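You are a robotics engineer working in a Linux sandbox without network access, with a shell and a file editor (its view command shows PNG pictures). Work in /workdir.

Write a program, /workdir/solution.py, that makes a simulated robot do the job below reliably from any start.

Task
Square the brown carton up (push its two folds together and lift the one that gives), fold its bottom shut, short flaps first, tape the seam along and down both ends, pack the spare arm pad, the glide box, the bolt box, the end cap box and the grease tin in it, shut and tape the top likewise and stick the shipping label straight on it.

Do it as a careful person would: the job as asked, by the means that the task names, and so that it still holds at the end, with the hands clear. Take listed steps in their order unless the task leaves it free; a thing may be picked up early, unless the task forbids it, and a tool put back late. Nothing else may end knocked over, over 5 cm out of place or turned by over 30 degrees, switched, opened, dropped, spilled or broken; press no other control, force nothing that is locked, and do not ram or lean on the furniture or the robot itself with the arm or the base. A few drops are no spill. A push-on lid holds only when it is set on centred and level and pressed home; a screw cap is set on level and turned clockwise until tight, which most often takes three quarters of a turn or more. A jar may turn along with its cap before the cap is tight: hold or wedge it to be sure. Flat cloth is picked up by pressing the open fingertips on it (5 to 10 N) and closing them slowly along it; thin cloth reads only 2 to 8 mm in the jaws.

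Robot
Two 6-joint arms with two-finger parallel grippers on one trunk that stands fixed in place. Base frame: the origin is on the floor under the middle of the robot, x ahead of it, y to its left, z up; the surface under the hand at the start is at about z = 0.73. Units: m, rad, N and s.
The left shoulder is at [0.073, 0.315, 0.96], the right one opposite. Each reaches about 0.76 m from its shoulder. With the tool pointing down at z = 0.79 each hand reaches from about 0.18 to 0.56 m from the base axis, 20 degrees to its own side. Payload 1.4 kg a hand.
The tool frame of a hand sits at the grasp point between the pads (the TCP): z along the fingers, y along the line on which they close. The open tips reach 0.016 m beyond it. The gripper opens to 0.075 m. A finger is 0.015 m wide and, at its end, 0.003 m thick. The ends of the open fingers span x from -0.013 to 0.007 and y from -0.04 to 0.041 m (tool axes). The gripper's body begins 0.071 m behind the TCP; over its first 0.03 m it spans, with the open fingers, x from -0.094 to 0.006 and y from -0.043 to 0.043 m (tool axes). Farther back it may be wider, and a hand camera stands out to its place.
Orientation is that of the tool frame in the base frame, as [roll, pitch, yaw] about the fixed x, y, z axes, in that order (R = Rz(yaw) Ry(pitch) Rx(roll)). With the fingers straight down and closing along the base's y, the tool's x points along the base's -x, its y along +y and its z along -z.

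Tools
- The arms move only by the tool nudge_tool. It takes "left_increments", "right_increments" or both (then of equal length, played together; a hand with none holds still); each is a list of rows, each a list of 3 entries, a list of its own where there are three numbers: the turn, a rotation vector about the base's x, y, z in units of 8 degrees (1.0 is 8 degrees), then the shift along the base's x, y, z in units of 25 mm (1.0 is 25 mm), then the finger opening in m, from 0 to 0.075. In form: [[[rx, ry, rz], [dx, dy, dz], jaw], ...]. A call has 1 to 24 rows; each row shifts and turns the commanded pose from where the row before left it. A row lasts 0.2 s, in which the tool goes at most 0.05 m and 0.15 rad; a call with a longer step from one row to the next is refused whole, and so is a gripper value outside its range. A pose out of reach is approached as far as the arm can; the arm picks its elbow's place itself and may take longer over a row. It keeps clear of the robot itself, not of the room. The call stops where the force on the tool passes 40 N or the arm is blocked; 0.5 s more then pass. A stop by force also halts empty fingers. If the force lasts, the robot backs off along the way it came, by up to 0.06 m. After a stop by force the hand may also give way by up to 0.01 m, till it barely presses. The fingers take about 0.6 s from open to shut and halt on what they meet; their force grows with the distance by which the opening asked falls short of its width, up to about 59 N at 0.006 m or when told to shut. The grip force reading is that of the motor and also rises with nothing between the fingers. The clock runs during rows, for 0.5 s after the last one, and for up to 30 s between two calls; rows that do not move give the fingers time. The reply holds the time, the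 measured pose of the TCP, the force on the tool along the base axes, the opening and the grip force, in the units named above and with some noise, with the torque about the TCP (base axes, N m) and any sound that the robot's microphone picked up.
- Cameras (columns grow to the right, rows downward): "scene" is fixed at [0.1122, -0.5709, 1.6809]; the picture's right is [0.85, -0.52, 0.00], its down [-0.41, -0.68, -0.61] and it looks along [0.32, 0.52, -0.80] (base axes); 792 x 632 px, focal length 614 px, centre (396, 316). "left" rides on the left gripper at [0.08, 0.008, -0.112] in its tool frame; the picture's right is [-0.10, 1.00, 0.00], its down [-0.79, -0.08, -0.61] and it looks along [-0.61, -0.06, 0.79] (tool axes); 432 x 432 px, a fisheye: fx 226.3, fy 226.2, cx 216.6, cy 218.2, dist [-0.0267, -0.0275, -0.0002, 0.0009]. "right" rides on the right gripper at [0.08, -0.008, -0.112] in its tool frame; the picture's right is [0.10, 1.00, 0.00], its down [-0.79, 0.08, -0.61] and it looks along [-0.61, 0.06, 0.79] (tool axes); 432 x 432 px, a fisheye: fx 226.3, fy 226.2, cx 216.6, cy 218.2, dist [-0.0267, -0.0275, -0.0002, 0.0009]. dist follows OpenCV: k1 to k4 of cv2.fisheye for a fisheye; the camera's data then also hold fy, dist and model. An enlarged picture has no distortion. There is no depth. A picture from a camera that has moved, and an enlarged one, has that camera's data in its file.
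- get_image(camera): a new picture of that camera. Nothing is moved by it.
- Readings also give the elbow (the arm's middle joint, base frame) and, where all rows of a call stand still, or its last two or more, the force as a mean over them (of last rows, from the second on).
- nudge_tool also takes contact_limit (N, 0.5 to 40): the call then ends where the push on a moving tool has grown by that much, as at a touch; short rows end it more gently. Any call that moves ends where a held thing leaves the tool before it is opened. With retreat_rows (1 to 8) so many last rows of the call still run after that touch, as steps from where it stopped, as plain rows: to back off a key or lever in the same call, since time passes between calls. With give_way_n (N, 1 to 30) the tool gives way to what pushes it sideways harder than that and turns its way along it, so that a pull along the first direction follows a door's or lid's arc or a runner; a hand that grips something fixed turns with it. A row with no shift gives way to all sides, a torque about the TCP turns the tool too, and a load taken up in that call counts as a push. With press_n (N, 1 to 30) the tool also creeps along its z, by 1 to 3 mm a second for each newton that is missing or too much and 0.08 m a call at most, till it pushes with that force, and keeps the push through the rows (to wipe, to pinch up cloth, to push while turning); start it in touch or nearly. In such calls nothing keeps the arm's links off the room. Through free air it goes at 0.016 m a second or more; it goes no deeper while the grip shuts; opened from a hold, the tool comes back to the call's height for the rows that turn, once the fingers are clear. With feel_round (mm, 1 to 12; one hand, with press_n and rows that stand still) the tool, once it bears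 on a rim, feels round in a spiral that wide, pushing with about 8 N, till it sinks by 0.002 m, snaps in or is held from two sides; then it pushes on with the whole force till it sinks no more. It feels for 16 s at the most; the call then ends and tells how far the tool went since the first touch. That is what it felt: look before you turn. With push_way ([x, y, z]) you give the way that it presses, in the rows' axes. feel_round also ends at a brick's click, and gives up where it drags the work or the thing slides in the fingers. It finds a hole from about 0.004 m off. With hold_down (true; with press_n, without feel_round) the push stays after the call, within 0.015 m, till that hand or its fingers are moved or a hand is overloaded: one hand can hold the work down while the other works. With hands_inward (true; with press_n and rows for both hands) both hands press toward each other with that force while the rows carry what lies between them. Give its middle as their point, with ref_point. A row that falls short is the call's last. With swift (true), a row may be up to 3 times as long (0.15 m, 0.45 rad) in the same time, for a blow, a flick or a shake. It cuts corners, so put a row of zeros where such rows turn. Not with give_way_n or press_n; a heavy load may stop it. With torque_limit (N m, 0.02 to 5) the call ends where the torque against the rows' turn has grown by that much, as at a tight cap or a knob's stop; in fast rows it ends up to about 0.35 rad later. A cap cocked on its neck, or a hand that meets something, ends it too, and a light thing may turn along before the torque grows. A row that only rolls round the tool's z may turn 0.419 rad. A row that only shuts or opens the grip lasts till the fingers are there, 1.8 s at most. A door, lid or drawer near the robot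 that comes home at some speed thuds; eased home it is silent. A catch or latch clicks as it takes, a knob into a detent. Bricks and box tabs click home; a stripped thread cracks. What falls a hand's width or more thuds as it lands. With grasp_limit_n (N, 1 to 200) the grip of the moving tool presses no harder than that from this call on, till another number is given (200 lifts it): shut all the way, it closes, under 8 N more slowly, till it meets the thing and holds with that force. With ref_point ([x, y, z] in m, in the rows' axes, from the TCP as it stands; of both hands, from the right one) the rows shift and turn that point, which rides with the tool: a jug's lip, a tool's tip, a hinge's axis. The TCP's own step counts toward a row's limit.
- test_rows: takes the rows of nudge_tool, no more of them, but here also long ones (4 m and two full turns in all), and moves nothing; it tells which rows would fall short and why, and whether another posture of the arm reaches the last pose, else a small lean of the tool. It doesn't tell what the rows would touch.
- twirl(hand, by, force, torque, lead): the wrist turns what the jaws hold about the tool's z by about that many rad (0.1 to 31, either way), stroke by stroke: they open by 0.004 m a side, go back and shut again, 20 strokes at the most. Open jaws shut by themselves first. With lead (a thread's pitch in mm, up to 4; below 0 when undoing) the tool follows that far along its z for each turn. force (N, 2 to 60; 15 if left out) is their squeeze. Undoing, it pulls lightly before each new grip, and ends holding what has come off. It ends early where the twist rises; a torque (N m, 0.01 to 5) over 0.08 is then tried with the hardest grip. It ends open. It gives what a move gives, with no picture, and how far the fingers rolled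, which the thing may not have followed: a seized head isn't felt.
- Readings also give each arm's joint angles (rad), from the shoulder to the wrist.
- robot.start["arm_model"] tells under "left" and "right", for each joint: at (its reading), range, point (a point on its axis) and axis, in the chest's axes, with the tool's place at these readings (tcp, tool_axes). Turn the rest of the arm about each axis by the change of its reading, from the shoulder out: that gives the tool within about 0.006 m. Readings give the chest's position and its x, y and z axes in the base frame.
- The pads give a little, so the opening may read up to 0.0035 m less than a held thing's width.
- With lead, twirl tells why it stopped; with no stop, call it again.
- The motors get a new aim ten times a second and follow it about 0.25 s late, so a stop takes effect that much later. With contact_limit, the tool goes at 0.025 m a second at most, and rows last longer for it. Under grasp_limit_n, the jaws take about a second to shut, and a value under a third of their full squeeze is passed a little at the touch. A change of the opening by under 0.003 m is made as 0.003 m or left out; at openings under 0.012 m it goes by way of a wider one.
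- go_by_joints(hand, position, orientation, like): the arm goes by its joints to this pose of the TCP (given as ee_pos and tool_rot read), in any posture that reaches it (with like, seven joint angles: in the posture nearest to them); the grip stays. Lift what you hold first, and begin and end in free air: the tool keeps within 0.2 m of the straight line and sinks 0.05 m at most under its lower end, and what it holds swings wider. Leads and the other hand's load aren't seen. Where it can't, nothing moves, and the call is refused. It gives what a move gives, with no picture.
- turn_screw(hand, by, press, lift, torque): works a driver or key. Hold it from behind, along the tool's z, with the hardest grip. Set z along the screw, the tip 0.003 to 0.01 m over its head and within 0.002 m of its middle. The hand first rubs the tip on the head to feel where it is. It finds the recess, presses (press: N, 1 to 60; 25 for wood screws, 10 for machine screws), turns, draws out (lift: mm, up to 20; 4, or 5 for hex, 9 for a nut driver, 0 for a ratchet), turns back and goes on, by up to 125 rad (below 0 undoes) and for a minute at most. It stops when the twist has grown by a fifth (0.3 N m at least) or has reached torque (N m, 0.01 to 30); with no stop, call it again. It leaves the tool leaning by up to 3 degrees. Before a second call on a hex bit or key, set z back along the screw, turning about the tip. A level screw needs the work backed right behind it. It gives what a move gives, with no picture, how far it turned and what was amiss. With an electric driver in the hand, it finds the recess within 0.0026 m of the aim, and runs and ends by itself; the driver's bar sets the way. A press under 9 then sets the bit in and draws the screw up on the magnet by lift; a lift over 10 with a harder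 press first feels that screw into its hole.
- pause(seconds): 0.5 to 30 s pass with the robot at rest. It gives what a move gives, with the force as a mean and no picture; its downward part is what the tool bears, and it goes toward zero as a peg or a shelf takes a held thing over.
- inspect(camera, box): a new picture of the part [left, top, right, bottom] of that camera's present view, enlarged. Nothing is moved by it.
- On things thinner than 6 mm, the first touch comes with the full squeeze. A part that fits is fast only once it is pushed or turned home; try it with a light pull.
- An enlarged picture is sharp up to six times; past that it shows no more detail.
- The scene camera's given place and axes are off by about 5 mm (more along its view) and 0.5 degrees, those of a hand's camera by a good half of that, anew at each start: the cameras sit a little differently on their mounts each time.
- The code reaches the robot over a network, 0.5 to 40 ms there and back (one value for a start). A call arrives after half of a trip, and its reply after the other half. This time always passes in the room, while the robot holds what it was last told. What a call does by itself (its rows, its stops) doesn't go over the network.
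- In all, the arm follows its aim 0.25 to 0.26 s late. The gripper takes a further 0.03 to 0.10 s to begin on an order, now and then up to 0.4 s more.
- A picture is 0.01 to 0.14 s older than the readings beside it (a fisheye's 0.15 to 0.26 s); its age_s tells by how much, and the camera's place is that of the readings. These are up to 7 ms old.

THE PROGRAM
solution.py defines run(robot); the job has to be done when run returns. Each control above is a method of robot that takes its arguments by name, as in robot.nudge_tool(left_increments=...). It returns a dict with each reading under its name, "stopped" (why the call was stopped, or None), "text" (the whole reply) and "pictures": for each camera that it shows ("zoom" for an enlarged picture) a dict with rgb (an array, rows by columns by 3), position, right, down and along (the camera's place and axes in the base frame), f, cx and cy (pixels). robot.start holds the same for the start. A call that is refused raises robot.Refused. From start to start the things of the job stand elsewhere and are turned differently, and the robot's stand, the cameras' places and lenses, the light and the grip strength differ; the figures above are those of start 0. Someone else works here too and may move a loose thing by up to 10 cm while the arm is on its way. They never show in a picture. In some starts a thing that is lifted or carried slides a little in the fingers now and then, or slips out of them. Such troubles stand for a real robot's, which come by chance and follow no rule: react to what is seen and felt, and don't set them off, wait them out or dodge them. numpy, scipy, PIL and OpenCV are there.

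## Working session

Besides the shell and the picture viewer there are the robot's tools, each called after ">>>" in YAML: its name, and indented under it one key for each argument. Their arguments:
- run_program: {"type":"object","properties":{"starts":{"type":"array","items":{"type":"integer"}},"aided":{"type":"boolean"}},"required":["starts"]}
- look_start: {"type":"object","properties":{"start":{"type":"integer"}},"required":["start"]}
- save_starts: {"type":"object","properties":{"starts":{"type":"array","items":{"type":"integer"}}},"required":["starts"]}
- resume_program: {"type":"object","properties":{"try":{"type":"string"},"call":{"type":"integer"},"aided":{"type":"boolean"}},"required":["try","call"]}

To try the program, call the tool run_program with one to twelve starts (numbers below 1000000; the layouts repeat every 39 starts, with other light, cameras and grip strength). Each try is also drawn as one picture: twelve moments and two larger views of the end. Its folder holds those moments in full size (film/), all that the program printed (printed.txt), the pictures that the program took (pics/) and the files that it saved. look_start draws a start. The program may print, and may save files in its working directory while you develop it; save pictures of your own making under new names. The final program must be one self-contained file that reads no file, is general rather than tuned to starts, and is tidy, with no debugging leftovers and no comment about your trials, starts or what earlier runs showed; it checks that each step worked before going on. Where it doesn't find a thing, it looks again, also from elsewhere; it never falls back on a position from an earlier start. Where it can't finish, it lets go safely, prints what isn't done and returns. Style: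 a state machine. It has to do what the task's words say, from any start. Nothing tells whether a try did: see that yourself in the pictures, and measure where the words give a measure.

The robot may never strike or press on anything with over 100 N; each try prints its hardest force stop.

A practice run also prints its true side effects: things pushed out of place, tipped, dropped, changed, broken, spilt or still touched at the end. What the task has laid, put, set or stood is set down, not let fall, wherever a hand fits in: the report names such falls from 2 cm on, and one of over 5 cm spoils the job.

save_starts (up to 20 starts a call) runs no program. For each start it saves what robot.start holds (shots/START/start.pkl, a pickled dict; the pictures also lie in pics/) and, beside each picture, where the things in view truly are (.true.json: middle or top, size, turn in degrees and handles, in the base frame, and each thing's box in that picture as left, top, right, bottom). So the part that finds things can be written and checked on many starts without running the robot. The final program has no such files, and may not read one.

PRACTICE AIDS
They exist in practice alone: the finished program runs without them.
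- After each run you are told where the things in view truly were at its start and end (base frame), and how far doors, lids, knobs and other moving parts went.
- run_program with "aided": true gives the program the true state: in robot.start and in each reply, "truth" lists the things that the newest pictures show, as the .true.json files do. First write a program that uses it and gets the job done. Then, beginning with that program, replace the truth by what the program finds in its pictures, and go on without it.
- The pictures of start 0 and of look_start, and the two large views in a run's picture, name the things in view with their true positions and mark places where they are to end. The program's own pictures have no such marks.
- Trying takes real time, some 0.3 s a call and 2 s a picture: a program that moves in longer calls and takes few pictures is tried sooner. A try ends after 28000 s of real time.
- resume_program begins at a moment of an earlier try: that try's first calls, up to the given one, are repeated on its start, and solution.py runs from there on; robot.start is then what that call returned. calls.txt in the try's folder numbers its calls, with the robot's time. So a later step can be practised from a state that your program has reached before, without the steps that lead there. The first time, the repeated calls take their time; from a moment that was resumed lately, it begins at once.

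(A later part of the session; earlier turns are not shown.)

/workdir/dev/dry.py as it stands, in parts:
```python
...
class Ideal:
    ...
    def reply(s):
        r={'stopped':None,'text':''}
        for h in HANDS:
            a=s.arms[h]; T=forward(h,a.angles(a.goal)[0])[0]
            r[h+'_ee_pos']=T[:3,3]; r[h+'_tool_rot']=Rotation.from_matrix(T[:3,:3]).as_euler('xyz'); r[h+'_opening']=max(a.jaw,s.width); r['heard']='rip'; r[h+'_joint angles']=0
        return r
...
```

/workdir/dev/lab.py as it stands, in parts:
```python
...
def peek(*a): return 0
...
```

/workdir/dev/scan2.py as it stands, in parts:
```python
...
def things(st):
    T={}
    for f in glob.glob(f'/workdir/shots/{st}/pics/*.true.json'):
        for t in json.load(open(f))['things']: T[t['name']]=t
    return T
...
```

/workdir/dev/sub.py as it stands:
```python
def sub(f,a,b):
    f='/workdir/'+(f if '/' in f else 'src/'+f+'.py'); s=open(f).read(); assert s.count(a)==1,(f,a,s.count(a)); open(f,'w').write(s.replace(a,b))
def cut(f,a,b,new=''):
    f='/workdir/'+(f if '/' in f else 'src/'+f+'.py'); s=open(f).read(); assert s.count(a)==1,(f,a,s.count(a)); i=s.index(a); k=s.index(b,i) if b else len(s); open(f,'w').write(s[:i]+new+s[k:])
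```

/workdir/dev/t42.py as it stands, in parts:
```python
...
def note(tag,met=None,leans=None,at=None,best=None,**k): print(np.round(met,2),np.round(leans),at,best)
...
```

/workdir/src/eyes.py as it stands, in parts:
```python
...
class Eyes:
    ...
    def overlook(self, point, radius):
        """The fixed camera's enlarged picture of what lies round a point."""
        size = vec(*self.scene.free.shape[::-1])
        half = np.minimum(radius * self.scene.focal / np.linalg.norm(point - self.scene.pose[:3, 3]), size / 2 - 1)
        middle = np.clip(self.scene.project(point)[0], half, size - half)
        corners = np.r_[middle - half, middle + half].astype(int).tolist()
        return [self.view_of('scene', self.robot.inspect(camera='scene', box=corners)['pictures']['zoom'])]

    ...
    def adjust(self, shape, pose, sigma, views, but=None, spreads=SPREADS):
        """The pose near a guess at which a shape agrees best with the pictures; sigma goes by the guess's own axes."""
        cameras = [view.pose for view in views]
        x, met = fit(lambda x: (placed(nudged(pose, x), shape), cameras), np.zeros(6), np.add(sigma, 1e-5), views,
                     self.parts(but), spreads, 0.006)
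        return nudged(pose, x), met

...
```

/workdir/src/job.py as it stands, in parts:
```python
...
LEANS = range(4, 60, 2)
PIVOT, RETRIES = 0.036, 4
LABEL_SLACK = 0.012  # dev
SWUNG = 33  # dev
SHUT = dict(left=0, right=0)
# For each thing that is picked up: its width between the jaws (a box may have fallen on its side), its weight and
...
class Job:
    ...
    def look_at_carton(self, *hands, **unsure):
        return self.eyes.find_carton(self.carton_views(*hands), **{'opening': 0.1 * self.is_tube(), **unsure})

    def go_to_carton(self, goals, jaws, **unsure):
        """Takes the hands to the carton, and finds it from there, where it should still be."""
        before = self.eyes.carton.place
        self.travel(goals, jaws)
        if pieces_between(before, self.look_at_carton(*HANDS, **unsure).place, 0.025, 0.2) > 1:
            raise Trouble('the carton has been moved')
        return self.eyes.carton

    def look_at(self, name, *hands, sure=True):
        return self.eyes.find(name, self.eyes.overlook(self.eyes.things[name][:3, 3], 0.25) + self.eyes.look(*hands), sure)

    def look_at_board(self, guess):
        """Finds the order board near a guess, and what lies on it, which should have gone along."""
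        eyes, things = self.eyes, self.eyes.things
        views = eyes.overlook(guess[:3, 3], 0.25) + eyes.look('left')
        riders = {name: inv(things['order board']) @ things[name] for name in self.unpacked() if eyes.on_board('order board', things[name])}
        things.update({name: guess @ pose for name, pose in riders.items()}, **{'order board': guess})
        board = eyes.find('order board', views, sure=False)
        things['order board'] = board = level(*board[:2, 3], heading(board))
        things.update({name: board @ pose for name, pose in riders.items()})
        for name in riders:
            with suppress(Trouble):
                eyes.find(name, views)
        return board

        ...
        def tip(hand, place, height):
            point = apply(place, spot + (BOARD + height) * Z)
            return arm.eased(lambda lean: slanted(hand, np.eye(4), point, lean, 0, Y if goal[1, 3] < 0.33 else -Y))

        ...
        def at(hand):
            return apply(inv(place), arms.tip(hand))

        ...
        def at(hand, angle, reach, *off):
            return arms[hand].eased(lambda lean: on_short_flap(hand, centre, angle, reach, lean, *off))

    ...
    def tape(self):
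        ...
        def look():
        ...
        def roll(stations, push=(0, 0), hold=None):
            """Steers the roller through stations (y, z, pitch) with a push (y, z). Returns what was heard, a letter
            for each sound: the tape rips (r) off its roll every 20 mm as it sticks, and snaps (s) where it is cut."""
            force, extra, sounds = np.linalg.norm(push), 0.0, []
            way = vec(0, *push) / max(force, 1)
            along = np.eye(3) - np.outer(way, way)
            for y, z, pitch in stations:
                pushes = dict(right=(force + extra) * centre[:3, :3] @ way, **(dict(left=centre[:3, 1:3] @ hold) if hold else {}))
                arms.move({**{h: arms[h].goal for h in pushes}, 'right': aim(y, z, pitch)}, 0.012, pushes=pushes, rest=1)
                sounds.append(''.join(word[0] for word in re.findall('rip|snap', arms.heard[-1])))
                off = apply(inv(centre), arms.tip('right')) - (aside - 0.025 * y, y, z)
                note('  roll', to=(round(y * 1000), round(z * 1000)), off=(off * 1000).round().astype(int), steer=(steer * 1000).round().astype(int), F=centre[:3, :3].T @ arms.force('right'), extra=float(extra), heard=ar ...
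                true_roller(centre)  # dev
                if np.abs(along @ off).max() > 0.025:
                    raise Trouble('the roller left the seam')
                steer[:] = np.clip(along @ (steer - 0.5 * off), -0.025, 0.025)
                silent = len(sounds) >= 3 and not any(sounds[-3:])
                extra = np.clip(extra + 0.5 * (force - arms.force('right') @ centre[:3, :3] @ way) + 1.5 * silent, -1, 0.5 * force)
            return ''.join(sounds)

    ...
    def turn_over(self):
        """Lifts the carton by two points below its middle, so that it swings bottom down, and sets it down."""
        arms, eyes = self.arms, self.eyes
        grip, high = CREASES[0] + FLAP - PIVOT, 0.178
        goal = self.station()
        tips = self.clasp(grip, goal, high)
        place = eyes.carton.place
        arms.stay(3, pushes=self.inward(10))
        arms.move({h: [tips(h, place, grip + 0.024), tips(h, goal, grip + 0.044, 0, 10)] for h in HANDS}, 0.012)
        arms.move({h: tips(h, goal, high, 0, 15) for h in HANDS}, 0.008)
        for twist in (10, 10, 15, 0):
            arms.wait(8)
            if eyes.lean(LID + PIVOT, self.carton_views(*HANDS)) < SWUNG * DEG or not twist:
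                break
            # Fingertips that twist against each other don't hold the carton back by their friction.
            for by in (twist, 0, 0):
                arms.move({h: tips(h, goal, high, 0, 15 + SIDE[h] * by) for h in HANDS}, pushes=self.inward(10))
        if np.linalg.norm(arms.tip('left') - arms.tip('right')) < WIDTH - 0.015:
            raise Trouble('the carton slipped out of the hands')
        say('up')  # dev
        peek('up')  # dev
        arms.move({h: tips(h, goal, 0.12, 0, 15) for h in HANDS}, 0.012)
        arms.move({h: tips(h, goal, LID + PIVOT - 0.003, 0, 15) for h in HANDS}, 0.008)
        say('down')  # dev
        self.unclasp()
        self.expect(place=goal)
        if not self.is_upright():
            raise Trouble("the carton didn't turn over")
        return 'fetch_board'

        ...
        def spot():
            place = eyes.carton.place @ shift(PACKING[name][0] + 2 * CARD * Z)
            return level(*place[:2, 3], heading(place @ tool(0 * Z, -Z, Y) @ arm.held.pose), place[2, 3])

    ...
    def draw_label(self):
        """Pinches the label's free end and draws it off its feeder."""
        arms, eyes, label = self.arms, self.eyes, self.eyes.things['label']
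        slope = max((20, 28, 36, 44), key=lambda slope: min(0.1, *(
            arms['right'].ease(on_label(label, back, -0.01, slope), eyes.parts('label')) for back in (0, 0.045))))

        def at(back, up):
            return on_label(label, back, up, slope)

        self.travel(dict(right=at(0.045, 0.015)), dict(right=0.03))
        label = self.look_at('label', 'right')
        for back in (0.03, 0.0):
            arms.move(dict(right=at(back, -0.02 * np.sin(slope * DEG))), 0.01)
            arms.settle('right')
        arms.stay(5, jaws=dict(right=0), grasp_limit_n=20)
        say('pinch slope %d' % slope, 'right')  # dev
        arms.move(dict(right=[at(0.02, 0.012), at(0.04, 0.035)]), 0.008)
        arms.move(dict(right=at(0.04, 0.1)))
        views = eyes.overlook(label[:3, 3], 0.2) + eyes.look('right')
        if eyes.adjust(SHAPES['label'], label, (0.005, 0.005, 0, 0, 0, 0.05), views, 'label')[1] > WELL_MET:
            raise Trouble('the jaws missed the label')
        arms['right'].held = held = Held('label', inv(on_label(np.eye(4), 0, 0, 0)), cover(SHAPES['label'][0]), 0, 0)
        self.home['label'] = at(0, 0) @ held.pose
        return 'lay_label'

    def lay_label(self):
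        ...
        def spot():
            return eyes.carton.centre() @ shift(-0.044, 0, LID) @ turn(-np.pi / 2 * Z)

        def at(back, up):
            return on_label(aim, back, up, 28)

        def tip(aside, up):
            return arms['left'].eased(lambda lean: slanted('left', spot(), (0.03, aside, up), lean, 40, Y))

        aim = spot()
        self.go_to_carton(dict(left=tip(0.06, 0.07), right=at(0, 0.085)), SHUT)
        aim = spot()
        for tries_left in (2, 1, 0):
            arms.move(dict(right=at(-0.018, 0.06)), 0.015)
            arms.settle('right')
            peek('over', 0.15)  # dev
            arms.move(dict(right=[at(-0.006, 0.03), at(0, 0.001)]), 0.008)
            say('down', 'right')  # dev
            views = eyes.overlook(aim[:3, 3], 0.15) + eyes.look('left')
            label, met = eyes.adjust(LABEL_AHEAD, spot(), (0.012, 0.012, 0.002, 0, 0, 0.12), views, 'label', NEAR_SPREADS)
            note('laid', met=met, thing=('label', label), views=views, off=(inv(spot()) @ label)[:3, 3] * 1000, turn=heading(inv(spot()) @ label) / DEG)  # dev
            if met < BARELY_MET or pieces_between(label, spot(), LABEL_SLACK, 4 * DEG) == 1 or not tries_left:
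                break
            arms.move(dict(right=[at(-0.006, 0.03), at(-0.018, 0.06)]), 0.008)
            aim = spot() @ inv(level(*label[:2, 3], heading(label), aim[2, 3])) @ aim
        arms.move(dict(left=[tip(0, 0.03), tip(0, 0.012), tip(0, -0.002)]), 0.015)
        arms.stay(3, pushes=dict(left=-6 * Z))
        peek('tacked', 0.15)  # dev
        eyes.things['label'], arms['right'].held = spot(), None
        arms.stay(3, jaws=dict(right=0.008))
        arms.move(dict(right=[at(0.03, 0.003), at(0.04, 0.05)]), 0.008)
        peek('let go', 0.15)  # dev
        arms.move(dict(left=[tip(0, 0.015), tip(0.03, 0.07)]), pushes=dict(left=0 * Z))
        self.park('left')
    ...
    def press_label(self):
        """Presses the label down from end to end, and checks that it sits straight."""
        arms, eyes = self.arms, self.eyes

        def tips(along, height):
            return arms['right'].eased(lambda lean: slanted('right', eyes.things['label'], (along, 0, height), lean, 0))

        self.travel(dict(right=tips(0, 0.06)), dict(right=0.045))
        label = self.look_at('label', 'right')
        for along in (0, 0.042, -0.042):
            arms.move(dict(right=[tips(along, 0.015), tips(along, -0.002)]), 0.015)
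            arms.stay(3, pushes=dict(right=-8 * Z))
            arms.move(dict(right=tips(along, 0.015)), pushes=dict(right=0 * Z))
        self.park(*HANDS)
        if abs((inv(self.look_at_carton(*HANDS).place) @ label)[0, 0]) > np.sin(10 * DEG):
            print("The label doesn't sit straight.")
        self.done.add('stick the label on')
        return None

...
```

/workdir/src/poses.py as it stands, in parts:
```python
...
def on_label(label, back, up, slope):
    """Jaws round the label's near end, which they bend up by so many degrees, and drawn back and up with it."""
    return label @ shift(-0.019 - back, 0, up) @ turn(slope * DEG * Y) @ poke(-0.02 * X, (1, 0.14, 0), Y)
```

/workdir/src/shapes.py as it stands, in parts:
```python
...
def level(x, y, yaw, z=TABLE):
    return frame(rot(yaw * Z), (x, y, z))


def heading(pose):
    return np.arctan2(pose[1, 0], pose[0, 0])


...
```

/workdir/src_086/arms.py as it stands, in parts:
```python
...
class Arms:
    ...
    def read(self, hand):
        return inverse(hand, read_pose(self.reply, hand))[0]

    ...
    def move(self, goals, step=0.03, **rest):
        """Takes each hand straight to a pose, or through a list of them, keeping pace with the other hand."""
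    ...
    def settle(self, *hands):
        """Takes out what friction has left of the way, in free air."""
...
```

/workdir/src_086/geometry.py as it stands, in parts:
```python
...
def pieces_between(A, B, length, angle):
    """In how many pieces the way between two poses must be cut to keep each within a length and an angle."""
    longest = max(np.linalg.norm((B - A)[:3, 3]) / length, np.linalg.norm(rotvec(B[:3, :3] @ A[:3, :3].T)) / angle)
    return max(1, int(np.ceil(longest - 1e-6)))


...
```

```bash
cd /workdir; cat src/eyes.py | cut -c1-200
```

```text
# ---------------------------------------------------------------- knowing where things are

ITEMS = ('spare arm pad', 'glide box', 'bolt box', 'end cap box', 'grease tin')
CAMERAS = ('scene',) + HANDS
STRAY_SIGMA = vec(0.007, 0.005, 0.004, 0.05, 0.02, 0.04, 0.003, 0.004, 0.002)
SCENE_SIGMA, MOUNT_SIGMA = vec(0.005, 0.005, 0.008, 0.009, 0.009, 0.009), vec(0.002, 0.002, 0.004, 0.005, 0.005, 0.005)
WRIST_LEVER = 0.21
FLAT = 2 * DEG
SPREADS, NEAR_SPREADS = (12, 9, 6, 4, 3, 2, 1.5, 1.3), (12, 9, 6, 4, 3, 3)
WELL_MET, BARELY_MET, HARDLY_MET = 0.45, 0.25, 0.18

Held = namedtuple('Held', 'name pose balls weight width')


class Eyes:
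    """Keeps the places of the carton and the other things, and brings them up to date from pictures."""

    def __init__(self, robot, arms):
        self.robot, self.arms = robot, arms
        self.mount = {camera: np.zeros(6) for camera in CAMERAS}
        self.likely = {camera: (np.zeros(6), MOUNT_SIGMA if camera in HANDS else SCENE_SIGMA) for camera in CAMERAS}
        self.fitting = {hand: inv(read_pose(robot.start, hand)) @ View(robot.start['pictures'][hand]).pose for hand in HANDS}
        self.scene = View(robot.start['pictures']['scene'])
        self.grey, self.things, self.load, self.missing = {}, {}, {}, set()
        self.carton, self.leaflet = None, []

    def camera_pose(self, view, stray, mount):
        if view.camera == 'scene':
            return nudged(view.pose_told, mount)
        return nudged(self.arms[view.camera].true_pose(view.angles, stray) @ self.fitting[view.camera], mount)

    def look(self, *cameras):
        return [self.view_of(camera, self.robot.get_image(camera=camera)['pictures'][camera]) for camera in cameras]

    def overlook(self, point, radius):
        """The fixed camera's enlarged picture of what lies round a point."""
        size = vec(*self.scene.free.shape[::-1])
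        half = np.minimum(radius * self.scene.focal / np.linalg.norm(point - self.scene.pose[:3, 3]), size / 2 - 1)
        middle = np.clip(self.scene.project(point)[0], half, size - half)
        corners = np.r_[middle - half, middle + half].astype(int).tolist()
        return [self.view_of('scene', self.robot.inspect(camera='scene', box=corners)['pictures']['zoom'])]

    def view_of(self, camera, picture):
        """A picture with its camera's true pose, its colours balanced and the arms masked."""
        view = View(picture)
        view.camera, view.pose_told, stray = camera, view.pose, None
        if camera in HANDS:
            view.angles, stray = inverse(camera, view.pose @ inv(self.fitting[camera]))[0], self.arms[camera].stray
        view.pose = self.camera_pose(view, stray, self.mount[camera])
        view.trust = min(1.0, (700 / view.focal[0]) ** 1.5)
        for hand in HANDS:
            angles, jaw = self.arms.read(hand), self.arms.opening(hand)
            balls = self.arms[hand].balls(angles, jaw, False)
            view.hide_balls(balls[:WRIST_BALLS] if hand == camera else balls, 0.008)
            for hull in hand_hulls(jaw, 0.0025) if hand == camera else ():
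                view.hide(apply(self.arms.pose(hand), hull))
        if camera not in self.grey:
            self.grey[camera] = view.table_grey()
        view.tints -= self.grey[camera]
        return view

    def parts(self, *but):
        """All that is known to be there, the held things too, but for those named."""
        poses = dict(self.things)
        poses.update({name: self.carton.place @ pose for name, pose in self.load.items() if 'carton' not in but})
        poses.update({arm.held.name: self.arms.pose(arm.hand) @ arm.held.pose for arm in self.arms.arm.values() if arm.held})
        parts = [part for name, pose in poses.items() if name not in but for part in placed(pose, SHAPES[name])]
        return parts + (self.carton.parts() if self.carton and 'carton' not in but else [])

    @staticmethod
    def hunt(shape, guess, views, reach, swing):
        """The pose near a guess at which a shape lies best over its colours, and its score."""
        sectors, found = int(np.ceil(swing / 0.4)) or 1, []
        for yaw in np.linspace(-swing, swing, 2 * sectors + 1)[1::2]:
            pose = slid(guess, (0, 0, yaw))
            move, score = search(placed(pose, shape), pose[:3, 3], views, reach, swing / sectors)
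            found.append((slid(pose, move), score))
        return max(found, key=lambda pair: pair[1])

    def first_look(self, views):
        """Finds the carton and the boards roughly, each in the picture that shows it best."""
        flat = Carton(np.eye(4), LYING, FLAT, np.zeros(4))
        wanted = {'carton': (flat.parts(), level(0.45, 0.08, 0), 0.22, 0.8),
                  'order board': (SHAPES['order board'], level(0.52, 0.36, 0), 0.22, 0.6),
                  'packing board': (SHAPES['packing board'], level(0.52, -0.38, 0), 0.22, 0.6)}
        for name, (shape, guess, reach, swing) in wanted.items():
            found = [(self.hunt(shape, guess, [view], reach, swing), view.camera) for view in views]
            (pose, score), _ = max(found, key=lambda one: one[0][1] * (1.5 if one[1] == 'scene' else 1))
            if score < 0.15:
                raise Trouble(f"can't see the {name}")
            self.things[name] = pose
        self.carton = flat._replace(place=self.things.pop('carton'))

    def find_small_things(self, views):
        """Finds what lies on the two boards."""
        order, packing = (raised(self.things[name], BOARD) for name in ('order board', 'packing board'))
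        wanted = {name: (SHAPES[name], order, 0 if SHAPES[name][0].disc else np.pi / 2) for name in ITEMS}
        wanted['gun'] = (SHAPES['gun'], raised(packing, GUN_HEIGHT), 0.8)
        wanted['feeder'] = (SHAPES['feeder'] + placed(LABEL_ON_FEEDER, SHAPES['label']), packing, 0.8)
        for name, (shape, guess, swing) in wanted.items():
            self.things[name], score = self.hunt(shape, guess, views, 0.18, swing)
            if score < 0.05:
                raise Trouble(f"can't see the {name}")
        self.things['label'] = self.things['feeder'] @ LABEL_ON_FEEDER

    def find_leaflet(self, clearest, views):
        """Finds the leaflet that stands behind the carton, if there is one."""
        guess, _ = self.hunt(DRAWINGS, level(0.73, 0, 0), clearest, 0.22, 0.4)
        pose, met = self.adjust(LEAFLET, guess, (0.015, 0.015, 0, 0, 0, 0.12), views)
        note('leaflet', met=met, at=list(pose[:2, 3]), turn=heading(pose) / DEG)  # dev
        self.leaflet = placed(pose, LEAFLET) if met > BARELY_MET else []

    def sight_fingertips(self, hand, views):
        """Learns where a hand's camera sits from where the open fingertips show: they stay dark in all its pictures."""
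        views, seen = [view for view in views if view.camera == hand], []
        light = np.max([np.exp(view.tints[..., 2]) for view in views], 0)
        for u, v in views[0].project(OPEN_TIPS, self.fitting[hand]).astype(int) - 20:
            patch = cv2.resize(light[v:v + 40, u:u + 40], None, fx=4, fy=4, interpolation=cv2.INTER_CUBIC)
            blobs = cv2.connectedComponents((patch < np.percentile(patch, (3, 60)).mean()).astype(np.uint8))[1]
            rows, columns = np.nonzero(blobs == np.bincount(blobs[-1], blobs[-1] > 0).argmax())
            seen.append((u + (columns[rows < rows.min() + 8].mean() - 1.5) / 4, v + rows.min() / 4 - 0.5))

        def misfit(x):
            return np.r_[(views[0].project(OPEN_TIPS, nudged(self.fitting[hand], x * MOUNT_SIGMA)) - seen).ravel() / 0.3, x]

        best = least_squares(misfit, np.zeros(6))
        if best.cost < 25:
            self.likely[hand] = (best.x * MOUNT_SIGMA, MOUNT_SIGMA * (0.1, 0.1, 0.1, 1, 1, 1))

    def calibrate(self, views, spreads):
        """Fits the strays of the arms, the mounts of the cameras and the places of all things to the pictures."""
        names, carton = list(self.things), self.carton.parts()

        def unpack(x):
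            strays = dict(zip(HANDS, x[:18].reshape(2, 9) + np.outer(x[[3, 12]], WRIST_LEVER * np.eye(9)[6])))
            return strays, dict(zip(CAMERAS, x[18:36].reshape(3, 6))), x[36:].reshape(-1, 3)

        def build(x):
            strays, mounts, moves = unpack(x)
            parts = placed(slid(self.carton.place, moves[0]) @ inv(self.carton.place), carton)
            for name, move in zip(names, moves[1:]):
                parts += placed(slid(self.things[name], move), SHAPES[name])
            return parts, [self.camera_pose(view, strays.get(view.camera), mounts[view.camera]) for view in views]

        strays = [self.arms[hand].stray - self.arms[hand].stray[3] * WRIST_LEVER * np.eye(9)[6] for hand in HANDS]
        x = np.concatenate(strays + [self.mount[camera] for camera in CAMERAS] + [np.zeros(3 + 3 * len(names))])
        likely, sigma = np.hstack([(0 * STRAY_SIGMA, STRAY_SIGMA)] * 2 + [self.likely[camera] for camera in CAMERAS]
                                  + [((0, 0, 0), (0.03, 0.03, 0.1))] * (1 + len(names)))
        x, met = fit(build, x, sigma, views, spreads=spreads, spacing=0.015, likely=likely)
        strays, self.mount, moves = unpack(x)
        self.carton = self.carton._replace(place=slid(self.carton.place, moves[0]))
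        self.things = {name: slid(self.things[name], move) for name, move in zip(names, moves[1:])}
        for hand in HANDS:
            self.arms[hand].set_stray(strays[hand])
        for view in views:
            view.pose = self.camera_pose(view, strays.get(view.camera), self.mount[view.camera])
        return met

    def fit_carton(self, guess, views, opening, flaps):
        """The carton near a guess that agrees best with the pictures; opening and flaps tell how unsure those are."""
        def carton(x):
            return Carton(slid(guess.place, x), guess.stance, guess.opening + x[3], guess.flaps + x[4:])

        sigma = np.r_[0.02, 0.02, 0.1, opening, np.ones(4) * flaps] + 1e-5
        x, met = fit(lambda x: (carton(x).parts(), [view.pose for view in views]), np.zeros(8), sigma, views,
                     self.parts('carton'), SPREADS)
        return carton(x), met

    def find_carton(self, views, guesses=None, opening=0.0, flaps=0.02):
        """Brings the carton up to date, looking farther round if it isn't where it was thought to be."""
        guesses = guesses or [self.carton]
        found = [self.fit_carton(guess, views, opening, flaps) for guess in guesses]
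        if max(met for _, met in found) < WELL_MET:
            for guess in guesses:
                place, _ = self.hunt(placed(inv(guess.place), guess.parts()), guess.place, views, 0.13, 0.8)
                found.append(self.fit_carton(guess._replace(place=place), views, opening, flaps))
        carton, met = max(found, key=lambda pair: pair[1])
        note('carton', met=[m for _, m in found], carton=carton, views=views)  # dev
        if met < BARELY_MET:
            raise Trouble("can't make out the carton")
        self.carton = carton
        return carton

    def lean(self, height, views):
        """How far from upright the carton is that hangs between the fingertips, which are so high over its bottom."""
        left, right = map(self.arms.tip, HANDS)
        pivot = tool((left + right) / 2, np.cross(left - right, np.cross(Z, left - right)), left - right)
        shape = Carton(shift(-height * Z), ON_BOTTOM, np.pi / 2, np.zeros(4)).parts()
        found = [self.adjust(shape, pivot @ turn(a * DEG * X), (0.005, 0.01, 0.01, 0.15, 0.06, 0.06), views, 'carton')
                 for a in range(-135, 31, 15)]
        pose, met = max(found, key=lambda pair: pair[1])
        note('lean', met=[m for _, m in found], leans=[np.arccos(p[2, 2]) / DEG for p, _ in found], best=np.arccos(pose[2, 2]) / DEG, at=(inv(pivot) @ pose)[:3, 3] * 1000, carton=self.carton, views=vi
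        return np.arccos(pose[2, 2])

    def tape_on_top(self, views):
        """Whether the standing carton's taped end is up; if it isn't, the pictures show its inside there."""
        seam = apply(raised(self.carton.place, 2 * CREASES[0] + FLAP + CARD), np.linspace(-0.1 * Y, 0.1 * Y, 40))
        tints = np.vstack([tints[free] for tints, free in (view.sample(view.project(seam)) for view in views)])
        return 2 * likeness(tints, AMBER).sum() > likeness(tints, BROWN).sum()

    def adjust(self, shape, pose, sigma, views, but=None, spreads=SPREADS):
        """The pose near a guess at which a shape agrees best with the pictures; sigma goes by the guess's own axes."""
        cameras = [view.pose for view in views]
        x, met = fit(lambda x: (placed(nudged(pose, x), shape), cameras), np.zeros(6), np.add(sigma, 1e-5), views,
                     self.parts(but), spreads, 0.006)
        return nudged(pose, x), met

    def on_board(self, board, pose):
        return within(self.things[board], 2 * SHAPES[board][0].half[:2], pose)

    def in_carton(self, pose):
        return self.carton.stance == ON_BOTTOM and within(self.carton.place, (WIDTH, LENGTH), pose)

    def let_down(self, name, pose):
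        """A loose thing's pose, lying on the board or the table under it."""
        if name not in ITEMS + ('gun',) or self.in_carton(pose):
            return pose
        support = TABLE + BOARD * any(self.on_board(board, pose) for board in ('order board', 'packing board'))
        return level(*pose[:2, 3], heading(pose), support + GUN_HEIGHT * (name == 'gun'))

    def find(self, name, views, sure=True, reach=0.13):
        """Brings a thing's place up to date, looking farther round if it isn't where it was thought to be."""
        shape, guess, sigma = SHAPES[name], self.let_down(name, self.things[name]), (0.015, 0.015, 0.002, 0, 0, 0.12)
        found = [self.adjust(shape, guess, sigma, views, name)]
        if found[0][1] < WELL_MET or not sure:
            guess, _ = self.hunt(shape, guess, views, reach, {'grease tin': 0, 'gun': np.pi}.get(name, np.pi / 2))
            found.append(self.adjust(shape, self.let_down(name, guess), sigma, views, name))
        pose, met = max(found, key=lambda pair: pair[1])
        note('find', met=[m for _, m in found], thing=(name, pose), views=views)  # dev
        if met < BARELY_MET:
            self.missing.add(name)
            raise Trouble(f"can't make out the {name}")
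        self.missing.discard(name)
        self.things[name] = pose
        return pose

    def find_held(self, hand, views):
        """Brings up to date how a thing sits in the jaws: it may have slid or swivelled between them."""
        arm, tool_pose = self.arms[hand], self.arms.pose(hand)
        held, found = arm.held, []
        for swivel in (0, -0.18, 0.18, -0.4, 0.4):
            found.append(self.adjust(placed(held.pose, SHAPES[held.name]), tool_pose @ turn(swivel * Y),
                                     (0.008, 0.002, 0.008, 0.02, 0.1, 0.02), views, held.name, NEAR_SPREADS))
            if found[0][1] >= WELL_MET:
                break
        moved_tool, met = max(found, key=lambda pair: pair[1])
        note('held', met=[m for _, m in found], thing=(held.name, moved_tool @ held.pose), views=views, moved=(inv(tool_pose) @ moved_tool)[:3, 3] * 1000, turned=rotvec((inv(tool_pose) @ moved_tool)[:
        if met >= HARDLY_MET:
            arm.held = held._replace(pose=inv(tool_pose) @ moved_tool @ held.pose)
        return met >= HARDLY_MET
```

```bash
cd /workdir; cat src/arms.py | cut -c1-200
```

```text
# ---------------------------------------------------------------- moving

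STIFFNESS = vec(80, 80, 80, 9.6, 9.6, 9.6)
FRICTION = vec(0.006, 0.021, 0.0165, 0.017, 0.02, 0.014)
# The bar that the arms stand on, and the robot's mast.
TRUNK = [box(shift(-0.09, 0, 0.845), (0.47, 1.0, 0.13), GREY), disc(shift(-0.05, 0, 1.2), 0.1, 0.8, GREY)]
FIXED = TRUNK + [box(shift(0.75, 0, TABLE - 0.05), (1.0, 3.0, 0.1), GREY)]
ROOM, ELBOW_BENT = 0.025, vec(0, 0, 0.36, 0, 0, 0)


class Trouble(Exception):
    """A step didn't go as it should."""


def find_way(start, end, allowed):
    """A short row of postures from start to end over allowed ones, found by growing a tree from each; or none."""
    def free(a, b):
        return all(map(allowed, np.linspace(b, a, int(np.abs(b - a).max() / 0.06) + 2)[:-1]))

    def nearest(tree, angles):
        return min(tree, key=lambda way: np.abs(way[-1] - angles).sum())

    if free(start, end):
        return [start, end]
    chance, trees = np.random.default_rng(0), ([[start]], [[end]])
    for k in range(1500):
        aim = np.clip(start + chance.random() * (end - start) + chance.normal(0, 0.6, 6), JOINT_LOW + ELBOW_BENT + 0.1, JOINT_HIGH - 0.1)
        way = nearest(trees[k % 2], aim)
        angles = way[-1] + (aim - way[-1]) * min(1, chance.uniform(0.05, 0.35) / np.abs(aim - way[-1]).max())
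        if free(way[-1], angles):
            trees[k % 2].append(way + [angles])
            back = nearest(trees[1 - k % 2], angles)
            if free(angles, back[-1]):
                break
    else:
        return []
    way = (way + [angles] + back[::-1])[::-1 if k % 2 else 1]
    for _ in range(40):
        i, j = np.sort(chance.choice(len(way) - 1, 2, replace=False))
        a, b = (way[n] + chance.random() * (way[n + 1] - way[n]) for n in (i, j))
        if free(a, b):
            way = way[:i + 1] + [a, b] + way[j + 1:]
    short = way[:1]
    while len(way) > 1:
        way = way[max(n for n in range(1, len(way)) if n == 1 or free(way[0], way[n])):]
        short.append(way[0])
    return short


def stretched(poses, count):
    """So many poses along a row of them, after the first."""
    marks = np.linspace(0, len(poses) - 1.000001, count + 1)[1:]
    return [blend(poses[int(mark)], poses[int(mark) + 1], mark % 1) for mark in marks]


class Arm:
    """One arm: how its readings stray from the truth, what it was last told, and what it bears."""

    def __init__(self, hand, reply):
        self.hand, self.side = hand, SIDE[hand]
        self.stray, self.friction = np.zeros(9), np.array([FRICTION, FRICTION])
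        self.jaw, self.held, self.point, self.lost = 0.075, None, TIP * Z, False
        self.start_over(reply)

    def start_over(self, reply):
        self.told = read_pose(reply, self.hand)
        self.goal = self.true_pose(inverse(self.hand, self.told)[0], self.stray)
        self.lead, self.push = np.zeros(6), np.zeros(3)

    def lag(self):
        """How far friction keeps each joint behind its aim, after the way it went last."""
        return self.lead * np.where(self.lead > 0, *self.friction)

    def true_pose(self, angles, stray):
        """Where the tool is when the joints read these angles; stray holds six joint offsets and a shift."""
        return shift(stray[6:]) @ forward(self.hand, angles + stray[:6])[0]

    def set_stray(self, stray):
        self.goal, self.stray = self.true_pose(self.angles(self.goal)[0], stray), stray

    def angles(self, pose):
        """The joint readings at which the tool truly has this pose, and their margin to the joints' ends."""
        true, margin = inverse(self.hand, shift(-self.stray[6:]) @ pose)
        angles = true - self.stray[:6]
        return angles, min(margin, (angles - JOINT_LOW).min(), (JOINT_HIGH - angles).min())

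    def margin(self, pose):
        return self.angles(pose)[1]

    def ease(self, pose, others=()):
        """How well a pose is within reach: by its margin to the joints' ends and by the room for all but the fingers."""
        angles, margin = self.angles(pose)
        return min(margin, 4 * clearance(arm_balls(self.hand, angles, 0)[UPPER_BALLS:ARM_BALLS + len(PALM)], [*TRUNK, *others]))

    def easiest(self, make, options, margin=0.1):
        """The first option for which make gives poses well within reach, or else the one nearest to that."""
        margins = []
        for option in options:
            margins.append(min(map(self.ease, np.reshape(make(option), (-1, 4, 4)))))
            if margins[-1] >= margin:
                break
        return options[int(np.argmax(margins))]

    def eased(self, make, options=range(0, 60, 2), margin=0.1):
        """The pose that make gives for the easiest option."""
        return make(self.easiest(make, options, margin))

    def above(self, pose, height):
        return self.leant(raised(pose, height), 0.1, 50)

    def leant(self, pose, margin, most):
        """A pose leaning toward the shoulder about the working point, by as few degrees as give that margin."""
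        if self.margin(pose) >= margin:
            return pose
        point = apply(pose, self.point)
        axis = unit(np.cross(point - SHOULDER[self.hand], Z))
        return self.eased(lambda lean: turn(lean * DEG * axis, point) @ pose, np.arange(0, most, 1), margin)

    def balls(self, angles, jaw, loaded=True):
        balls = arm_balls(self.hand, angles + self.stray[:6], jaw) + np.r_[self.stray[6:], 0]
        if self.held and loaded:
            balls = np.vstack([balls, moved(self.true_pose(angles, self.stray) @ self.held.pose, self.held.balls)])
        return balls

    def sag(self, angles, push):
        """How far the soft joints give under a push and under the weight of what is held."""
        pose, points, axes = forward(self.hand, angles + self.stray[:6])
        torque = np.cross(axes, apply(pose, self.point) - points) @ push
        if self.held:
            torque += np.cross(axes, (pose @ self.held.pose)[:3, 3] - points) @ Z * self.held.weight
        return torque / STIFFNESS

    def route(self, goal, jaw, obstacles, other_arm=None):
        """Poses, a row apart, that take the arm to a goal with room to spare; none if no way is found."""
        def gaps(angles):
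            balls = self.balls(angles, min(jaw, self.jaw))
            return vec(clearance(balls[UPPER_BALLS:], obstacles + FIXED), ball_gap(balls[:UPPER_BALLS], balls[ARM_BALLS:]),
                       1 if other_arm is None else ball_gap(balls, other_arm))

        def roomy(angles, room=ROOM):
            need = np.min([gap + 0.04 * np.abs(angles - end).max() for end, gap in zip(ends, end_gaps)], 0)
            return (gaps(angles) > np.minimum(need, room) - 0.004).all()

        ends = [self.angles(pose)[0] for pose in (self.goal, goal)]
        end_gaps = [gaps(end) for end in ends]
        way, poses = find_way(*ends, roomy) or find_way(*ends, lambda angles: roomy(angles, 0.6 * ROOM)), []
        for a, b in zip(way, way[1:]):
            fine = [self.true_pose(angles, self.stray) for angles in np.linspace(a, b, 9)]
            count = max(pieces_between(p, q, 0.04 / 8, 0.135 / 8) for p, q in zip(fine, fine[1:]))
            poses += [self.true_pose(angles, self.stray) for angles in np.linspace(a, b, count + 1)[1:]]
        return poses


class Arms:
    """Moves both arms in true coordinates, making up for their stray, friction and softness."""

    def __init__(self, robot):
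        self.robot, self.reply = robot, robot.start
        self.arm = {hand: Arm(hand, robot.start) for hand in HANDS}
        self.heard = []

    def __getitem__(self, hand):
        return self.arm[hand]

    def call(self, name, **arguments):
        try:
            self.reply = getattr(self.robot, name)(**arguments)
        except self.robot.Refused as refusal:
            raise Trouble(f'{name} was refused: {refusal}') from refusal
        self.heard.append(str(self.reply.get('heard') or ''))

    def read(self, hand):
        return inverse(hand, read_pose(self.reply, hand))[0]

    def pose(self, hand):
        return self[hand].true_pose(self.read(hand), self[hand].stray)

    def tip(self, hand):
        return apply(self.pose(hand), self[hand].point)

    def opening(self, hand):
        return self.reply[hand + '_opening']

    def force(self, hand):
        """The push of a hand at rest, reckoned from how far its joints lag their aim."""
        arm, angles = self[hand], self.read(hand)
        lag = inverse(hand, arm.told)[0] - angles - arm.lag() - arm.sag(angles, np.zeros(3))
        give = np.column_stack([arm.sag(angles, way) - arm.sag(angles, 0 * way) for way in np.eye(3)])
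        return np.linalg.lstsq(give / FRICTION[:, None], lag / FRICTION, rcond=None)[0]

    def play(self, paths, jaws=None, pushes=None, rest=2, **options):
        """Takes each hand through its poses, a row each; jaws and pushes are one value, or a list of one for each."""
        count = max(map(len, paths.values()))
        aims = {hand: self.aims(self[hand], path, (jaws or {}).get(hand), (pushes or {}).get(hand), count, rest)
                for hand, path in paths.items()}
        rows = {hand: [] for hand in paths}
        for k in range(count + rest):
            pieces = max(pieces_between(self[hand].told, aims[hand][k][0], 0.049, 0.148) for hand in paths)
            for hand in paths:
                arm, (aim, jaw) = self[hand], aims[hand][k]
                spin = rotvec(aim[:3, :3] @ arm.told[:3, :3].T) / (8 * DEG * pieces)
                rows[hand] += [[spin.tolist(), ((aim - arm.told)[:3, 3] / (0.025 * pieces)).tolist(), jaw]] * pieces
                arm.told, arm.jaw = aim, jaw
        total = len(rows[hand])
        for part in np.array_split(np.arange(total), -(-total // 24)):
            self.call('nudge_tool', **{hand + '_increments': [rows[hand][k] for k in part] for hand in rows}, **options)
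            shortfalls = [float(length) for length in re.findall(r'short by ([\d.]+) m', self.reply['text'])]
            for hand in paths:
                self[hand].lost |= bool(self.reply['stopped'] or shortfalls)
            if self.reply['stopped'] or max(shortfalls, default=0) > 0.006:
                for hand in paths:
                    self[hand].start_over(self.reply)
                raise Trouble(self.reply['stopped'] or 'a hand fell short of its place')

    @staticmethod
    def aims(arm, path, jaw, push, count, rest):
        """What the arm must be told, row by row, so that it follows a path with a push."""
        jaws = np.atleast_1d(arm.jaw if jaw is None else jaw)
        pushes = np.atleast_2d(arm.push if push is None else push)
        if len(pushes) == 1:
            pushes = np.linspace(arm.push, pushes[0], min(count, 4) + 1)[1:]
        last, aims = arm.angles(arm.goal)[0], []
        for k in range(count + rest):
            arm.goal, arm.push = path[min(k, len(path) - 1)], pushes[min(k, len(pushes) - 1)]
            arm.goal = arm.leant(arm.goal, 0.03, 12)
            angles = arm.angles(arm.goal)[0]
            arm.lead, last = np.clip(arm.lead + (angles - last) / 0.004, -1, 1), angles
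            aim = angles + arm.lag() + arm.sag(angles, arm.push)
            aim = np.clip(aim, JOINT_LOW + ELBOW_BENT + 0.004, JOINT_HIGH - 0.004)
            aims.append((forward(arm.hand, aim)[0], float(jaws[min(k, len(jaws) - 1)])))
        return aims

    def move(self, goals, step=0.03, **rest):
        """Takes each hand straight to a pose, or through a list of them, keeping pace with the other hand."""
        ways = {hand: [self[hand].goal] + (goal if isinstance(goal, list) else [goal]) for hand, goal in goals.items()}
        paths = {hand: [] for hand in ways}
        for k in range(1, max(map(len, ways.values()))):
            legs = {hand: (way[min(k - 1, len(way) - 1)], way[min(k, len(way) - 1)]) for hand, way in ways.items()}
            count = max(pieces_between(a, b, step, 0.12) for a, b in legs.values())
            for hand, (a, b) in legs.items():
                paths[hand] += [blend(a, b, (i + 1) / count) for i in range(count)]
        self.play(paths, **rest)

    def stay(self, rows=1, jaws=None, pushes=None, **options):
        """Changes the jaws or the pushes where the hands stand."""
        self.play({hand: [self[hand].goal] * rows for hand in {**(jaws or {}), **(pushes or {})}}, jaws, pushes, **options)

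    def ease_off(self, *hands):
        """Takes the pushes off, and lets the hands stay where they have got to."""
        self.play({hand: [self.pose(hand)] * 2 for hand in hands}, pushes={hand: 0 * Z for hand in hands}, rest=0)

    def wait(self, seconds):
        self.call('pause', seconds=seconds)

    def settle(self, *hands):
        """Takes out what friction has left of the way, in free air."""
        for _ in range(2):
            paths = {}
            for hand in hands:
                arm = self[hand]
                error = arm.angles(arm.goal)[0] - self.read(hand)
                off = np.abs(error) > 0.005
                if off.any():
                    learnt = off * error * np.array([arm.lead == 1, arm.lead == -1]) * arm.lead
                    arm.friction = np.clip(arm.friction + learnt, -0.01, 0.05)
                    arm.lead = np.where(off, np.sign(error), arm.lead)
                    paths[hand] = [arm.goal]
            if paths:
                self.play(paths)

    def anchor(self, hand):
        """Makes the arm's command known again after a stop, by naming the present pose outright."""
        arm, reply = self[hand], self.reply
        self.call('go_by_joints', hand=hand, position=reply[hand + '_ee_pos'], orientation=reply[hand + '_tool_rot'],
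                  like=reply[hand + '_joint angles'])
        arm.start_over(reply)
        arm.lost = False

    def plan(self, goals, obstacles, jaws):
        """Ways through free air to poses, round whatever is in the way: one set if the hands can go together, else
        one for each in turn. None if no way is found."""
        def balls(hand, pose):
            return self[hand].balls(self[hand].angles(pose)[0], min(jaws[hand], self[hand].jaw))

        ends = {hand: (self[hand].goal, goals.get(hand, self[hand].goal)) for hand in HANDS}
        ways = {hand: self[hand].route(ends[hand][1], jaws[hand], obstacles) for hand in HANDS}
        if not all(ways.values()):
            return None
        count = max(map(len, ways.values()))
        ways = {hand: stretched([self[hand].goal] + way, count) for hand, way in ways.items()}
        need = min(ROOM, *(ball_gap(*map(balls, HANDS, pair)) for pair in zip(*ends.values()))) - 0.004
        if all(ball_gap(*map(balls, HANDS, pair)) > need for pair in zip(*ways.values())):
            return [{hand: ways[hand] for hand in goals}]
        for one, other in (HANDS, HANDS[::-1]):
            ways = {one: self[one].route(ends[one][1], jaws[one], obstacles, balls(other, ends[other][0])),
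                    other: self[other].route(ends[other][1], jaws[other], obstacles, balls(one, ends[one][1]))}
            if all(ways.values()):
                return [{hand: way} for hand, way in ways.items() if hand in goals]
        return None

    def travel(self, goals, obstacles, jaws=None):
        """Takes the hands through free air to poses, and tells whether a way was found."""
        if any(self[hand].margin(goal) < -0.05 for hand, goal in goals.items()):
            raise Trouble("a hand can't reach its place")
        jaws = {hand: (jaws or {}).get(hand, self[hand].jaw) for hand in HANDS}
        legs = self.plan(goals, obstacles, jaws)
        for ways in legs or ():
            self.follow(ways, jaws)
        return bool(legs)

    def follow(self, ways, jaws):
        """Plays ways through free air; jaws close before them and open after them. There an arm that was stopped
        earlier learns its command anew."""
        for hand in ways:
            self[hand].friction = (self[hand].friction + FRICTION) / 2
        self.play({hand: [self[hand].goal] * 2 + way for hand, way in ways.items()},
                  {hand: [min(jaws[hand], self[hand].jaw)] * (1 + len(way)) + [jaws[hand]] for hand, way in ways.items()})
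        for hand, way in ways.items():
            if self[hand].lost:
                self.anchor(hand)
                self.move({hand: way[-1]})
```

```bash
cd /workdir; cat > /tmp/e.py <<'EOF'
exec(open('/workdir/dev/sub.py').read())
sub('job', """PIVOT, RETRIES = 0.036, 4
LABEL_SLACK = 0.012  # dev
SWUNG = 33  # dev
""", """PIVOT, RETRIES = 0.036, 4
""")
sub('job', "< SWUNG * DEG or not twist", "< 33 * DEG or not twist")
sub('job', """            return on_label(aim, back, up, 28)
""", """            return on_label(spot() @ trim, back, up, 28)
""")
cut('job', "        aim = spot()\n        self.go_to_carton(dict(left=tip(0.06", "        arms.move(dict(left=[tip(0, 0.03), tip(0, 0.012)", """        trim = np.eye(4)
        self.go_to_carton(dict(left=tip(0.06, 0.07), right=at(0, 0.085)), SHUT)
        for last in (False, True):
            arms.move(dict(right=at(-0.018, 0.06)), 0.015)
            arms.settle('right')
            peek('over', 0.15)  # dev
            arms.move(dict(right=[at(-0.006, 0.03), at(0, 0.001)]), 0.008)
            say('down', 'right')  # dev
            views = eyes.overlook(spot()[:3, 3], 0.15) + eyes.look('left')
            label, met = eyes.adjust(LABEL_AHEAD, spot(), (0.012, 0.012, 0.002, 0, 0, 0.12), views, 'label', NEAR_SPREADS)
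            note('laid', met=met, thing=('label', label), views=views, off=(inv(spot()) @ label)[:3, 3] * 1000, turn=heading(inv(spot()) @ label) / DEG)  # dev
            if last or met < BARELY_MET or pieces_between(label, spot(), 0.016, 5 * DEG) == 1:
                break
            trim = inv(level(*label[:2, 3], heading(label), spot()[2, 3])) @ spot()
            arms.move(dict(right=[at(-0.006, 0.03), at(-0.018, 0.06)]), 0.008)
            self.look_at_carton(*HANDS)
""")
sub('job', """        label = self.look_at('label', 'right')
        for along in (0, 0.042, -0.042):""", """        with suppress(Trouble):
            self.look_at('label', 'right')
        for along in (0, 0.042, -0.042):""")
sub('job', "self.look_at_carton(*HANDS).place) @ label)[0, 0])", "self.look_at_carton(*HANDS).place) @ eyes.things['label'])[0, 0])")
sub('job', "re.findall('rip|snap', arms.heard[-1])", "re.findall('rip|snap', arms.heard())")
sub('arms', """        self.heard = []
""", "")
sub('arms', """        self.heard.append(str(self.reply.get('heard') or ''))
""", """
    def heard(self):
        return str(self.reply.get('heard') or '')
""")
EOF
python3 /tmp/e.py; cat dev/sub.py; grep -n "heard" src/*.py dev/*.py | cut -c1-260; sed -n '/def lay_label/,/def let_go/p' src/job.py | cut -c1-150 | head -40
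```

```text
def sub(f,a,b):
    f='/workdir/'+(f if '/' in f else 'src/'+f+'.py'); s=open(f).read(); assert s.count(a)==1,(f,a,s.count(a)); open(f,'w').write(s.replace(a,b))
def cut(f,a,b,new=''):
    f='/workdir/'+(f if '/' in f else 'src/'+f+'.py'); s=open(f).read(); assert s.count(a)==1,(f,a,s.count(a)); i=s.index(a); k=s.index(b,i) if b else len(s); open(f,'w').write(s[:i]+new+s[k:])
src/arms.py:172:    def heard(self):
src/arms.py:173:        return str(self.reply.get('heard') or '')
src/job.py:605:            """Steers the roller through stations (y, z, pitch) with a push (y, z). Returns what was heard, a letter
src/job.py:613:                sounds.append(''.join(word[0] for word in re.findall('rip|snap', arms.heard())))
src/job.py:615:                note('  roll', to=(round(y * 1000), round(z * 1000)), off=(off * 1000).round().astype(int), steer=(steer * 1000).round().astype(int), F=centre[:3, :3].T @ arms.force('right'), extra=float(extra), heard=arms.heard[-1])  # dev
dev/dry.py:10:            r[h+'_ee_pos']=T[:3,3]; r[h+'_tool_rot']=Rotation.from_matrix(T[:3,:3]).as_euler('xyz'); r[h+'_opening']=max(a.jaw,s.width); r['heard']='rip'; r[h+'_joint angles']=0
dev/e14.py:165:        n=LOG.tell(); h=g.move(right=P(y,z,al),step=0.008,**kw).get('heard'); LOG.seek(n); LOG.truncate()
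dev/far.py:8:            R=[re.search(r'to \[(.*?)\] off \[(.*?)\].*heard (.*)',x) for x in L[i:i+30] if ' roll to' in x][:8]
dev/job2.py:170:        n=LOG.tell(); h=g.move(right=P(y,z,al),step=0.008,**kw).get('heard'); LOG.seek(n); LOG.truncate()
    def lay_label(self):
        """Lays the label on the carton beside the seam, and lets go of it once the other hand holds it down."""
        arms, eyes = self.arms, self.eyes

        def spot():
            return eyes.carton.centre() @ shift(-0.044, 0, LID) @ turn(-np.pi / 2 * Z)

        def at(back, up):
            return on_label(spot() @ trim, back, up, 28)

        def tip(aside, up):
            return arms['left'].eased(lambda lean: slanted('left', spot(), (0.03, aside, up), lean, 40, Y))

        trim = np.eye(4)
        self.go_to_carton(dict(left=tip(0.06, 0.07), right=at(0, 0.085)), SHUT)
        for last in (False, True):
            arms.move(dict(right=at(-0.018, 0.06)), 0.015)
            arms.settle('right')
            peek('over', 0.15)  # dev
            arms.move(dict(right=[at(-0.006, 0.03), at(0, 0.001)]), 0.008)
            say('down', 'right')  # dev
            views = eyes.overlook(spot()[:3, 3], 0.15) + eyes.look('left')
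            label, met = eyes.adjust(LABEL_AHEAD, spot(), (0.012, 0.012, 0.002, 0, 0, 0.12), views, 'label', NEAR_SPREADS)
            note('laid', met=met, thing=('label', label), views=views, off=(inv(spot()) @ label)[:3, 3] * 1000, turn=heading(inv(spot()) @ label) / DE
            if last or met < BARELY_MET or pieces_between(label, spot(), 0.016, 5 * DEG) == 1:
                break
            trim = inv(level(*label[:2, 3], heading(label), spot()[2, 3])) @ spot()
            arms.move(dict(right=[at(-0.006, 0.03), at(-0.018, 0.06)]), 0.008)
            self.look_at_carton(*HANDS)
        arms.move(dict(left=[tip(0, 0.03), tip(0, 0.012), tip(0, -0.002)]), 0.015)
        arms.stay(3, pushes=dict(left=-6 * Z))
        peek('tacked', 0.15)  # dev
        eyes.things['label'], arms['right'].held = spot(), None
        arms.stay(3, jaws=dict(right=0.008))
        arms.move(dict(right=[at(0.03, 0.003), at(0.04, 0.05)]), 0.008)
        peek('let go', 0.15)  # dev
        arms.move(dict(left=[tip(0, 0.015), tip(0.03, 0.07)]), pushes=dict(left=0 * Z))
        self.park('left')
        return 'press_label'
```

```bash
cd /workdir; sed -i 's/heard=arms.heard\[-1\])/heard=arms.heard())/' src/job.py; ls runs | tail -45 | tr '\n' ' '; echo; python3 dev/build.py && dev/dd 0 5 >/dev/null; dev/df | tail -12; python3 dev/build.py; df -h /workdir | tail -1
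```

```text
079_start18 079_start19 079_start2 079_start4 079_start6 079_start7 079_start9 080_start13 080_start7 081_start0 081_start1 081_start13 081_start18 081_start2 081_start7 082_start1 082_start13 082_start18 082_start2 083_start12 083_start15 083_start19 083_start6 083_start7 083_start9 084_start7 085_start11 085_start12 085_start14 085_start17 085_start3 085_start4 085_start5 085_start8 086_start11 086_start4 086_start42 086_start49 086_start51 086_start55 086_start7 086_start8 088_start49 089_start51 090_start51 
7 stand_up; trunk r 0.018@481
8 pack carton l 0.003@158
9 squeeze around l -0.002@401 end cap; around r 0.002@372 packing
9 square_up around l -0.000@372 end cap
10 squeeze around l 0.003@419 spare a
11 squeeze around l 0.003@401 spare a
11 pack carton l 0.002@171
12 survey; around r 0.003@319 gun
12 squeeze around l -0.001@401 spare a
12 square_up around l -0.001@372 spare a
14 turn_carton reach r 0.005@293 +3
19 squeeze around r -0.005@372 gun
/dev/vda        252G  8.3G   73G  11% /
```

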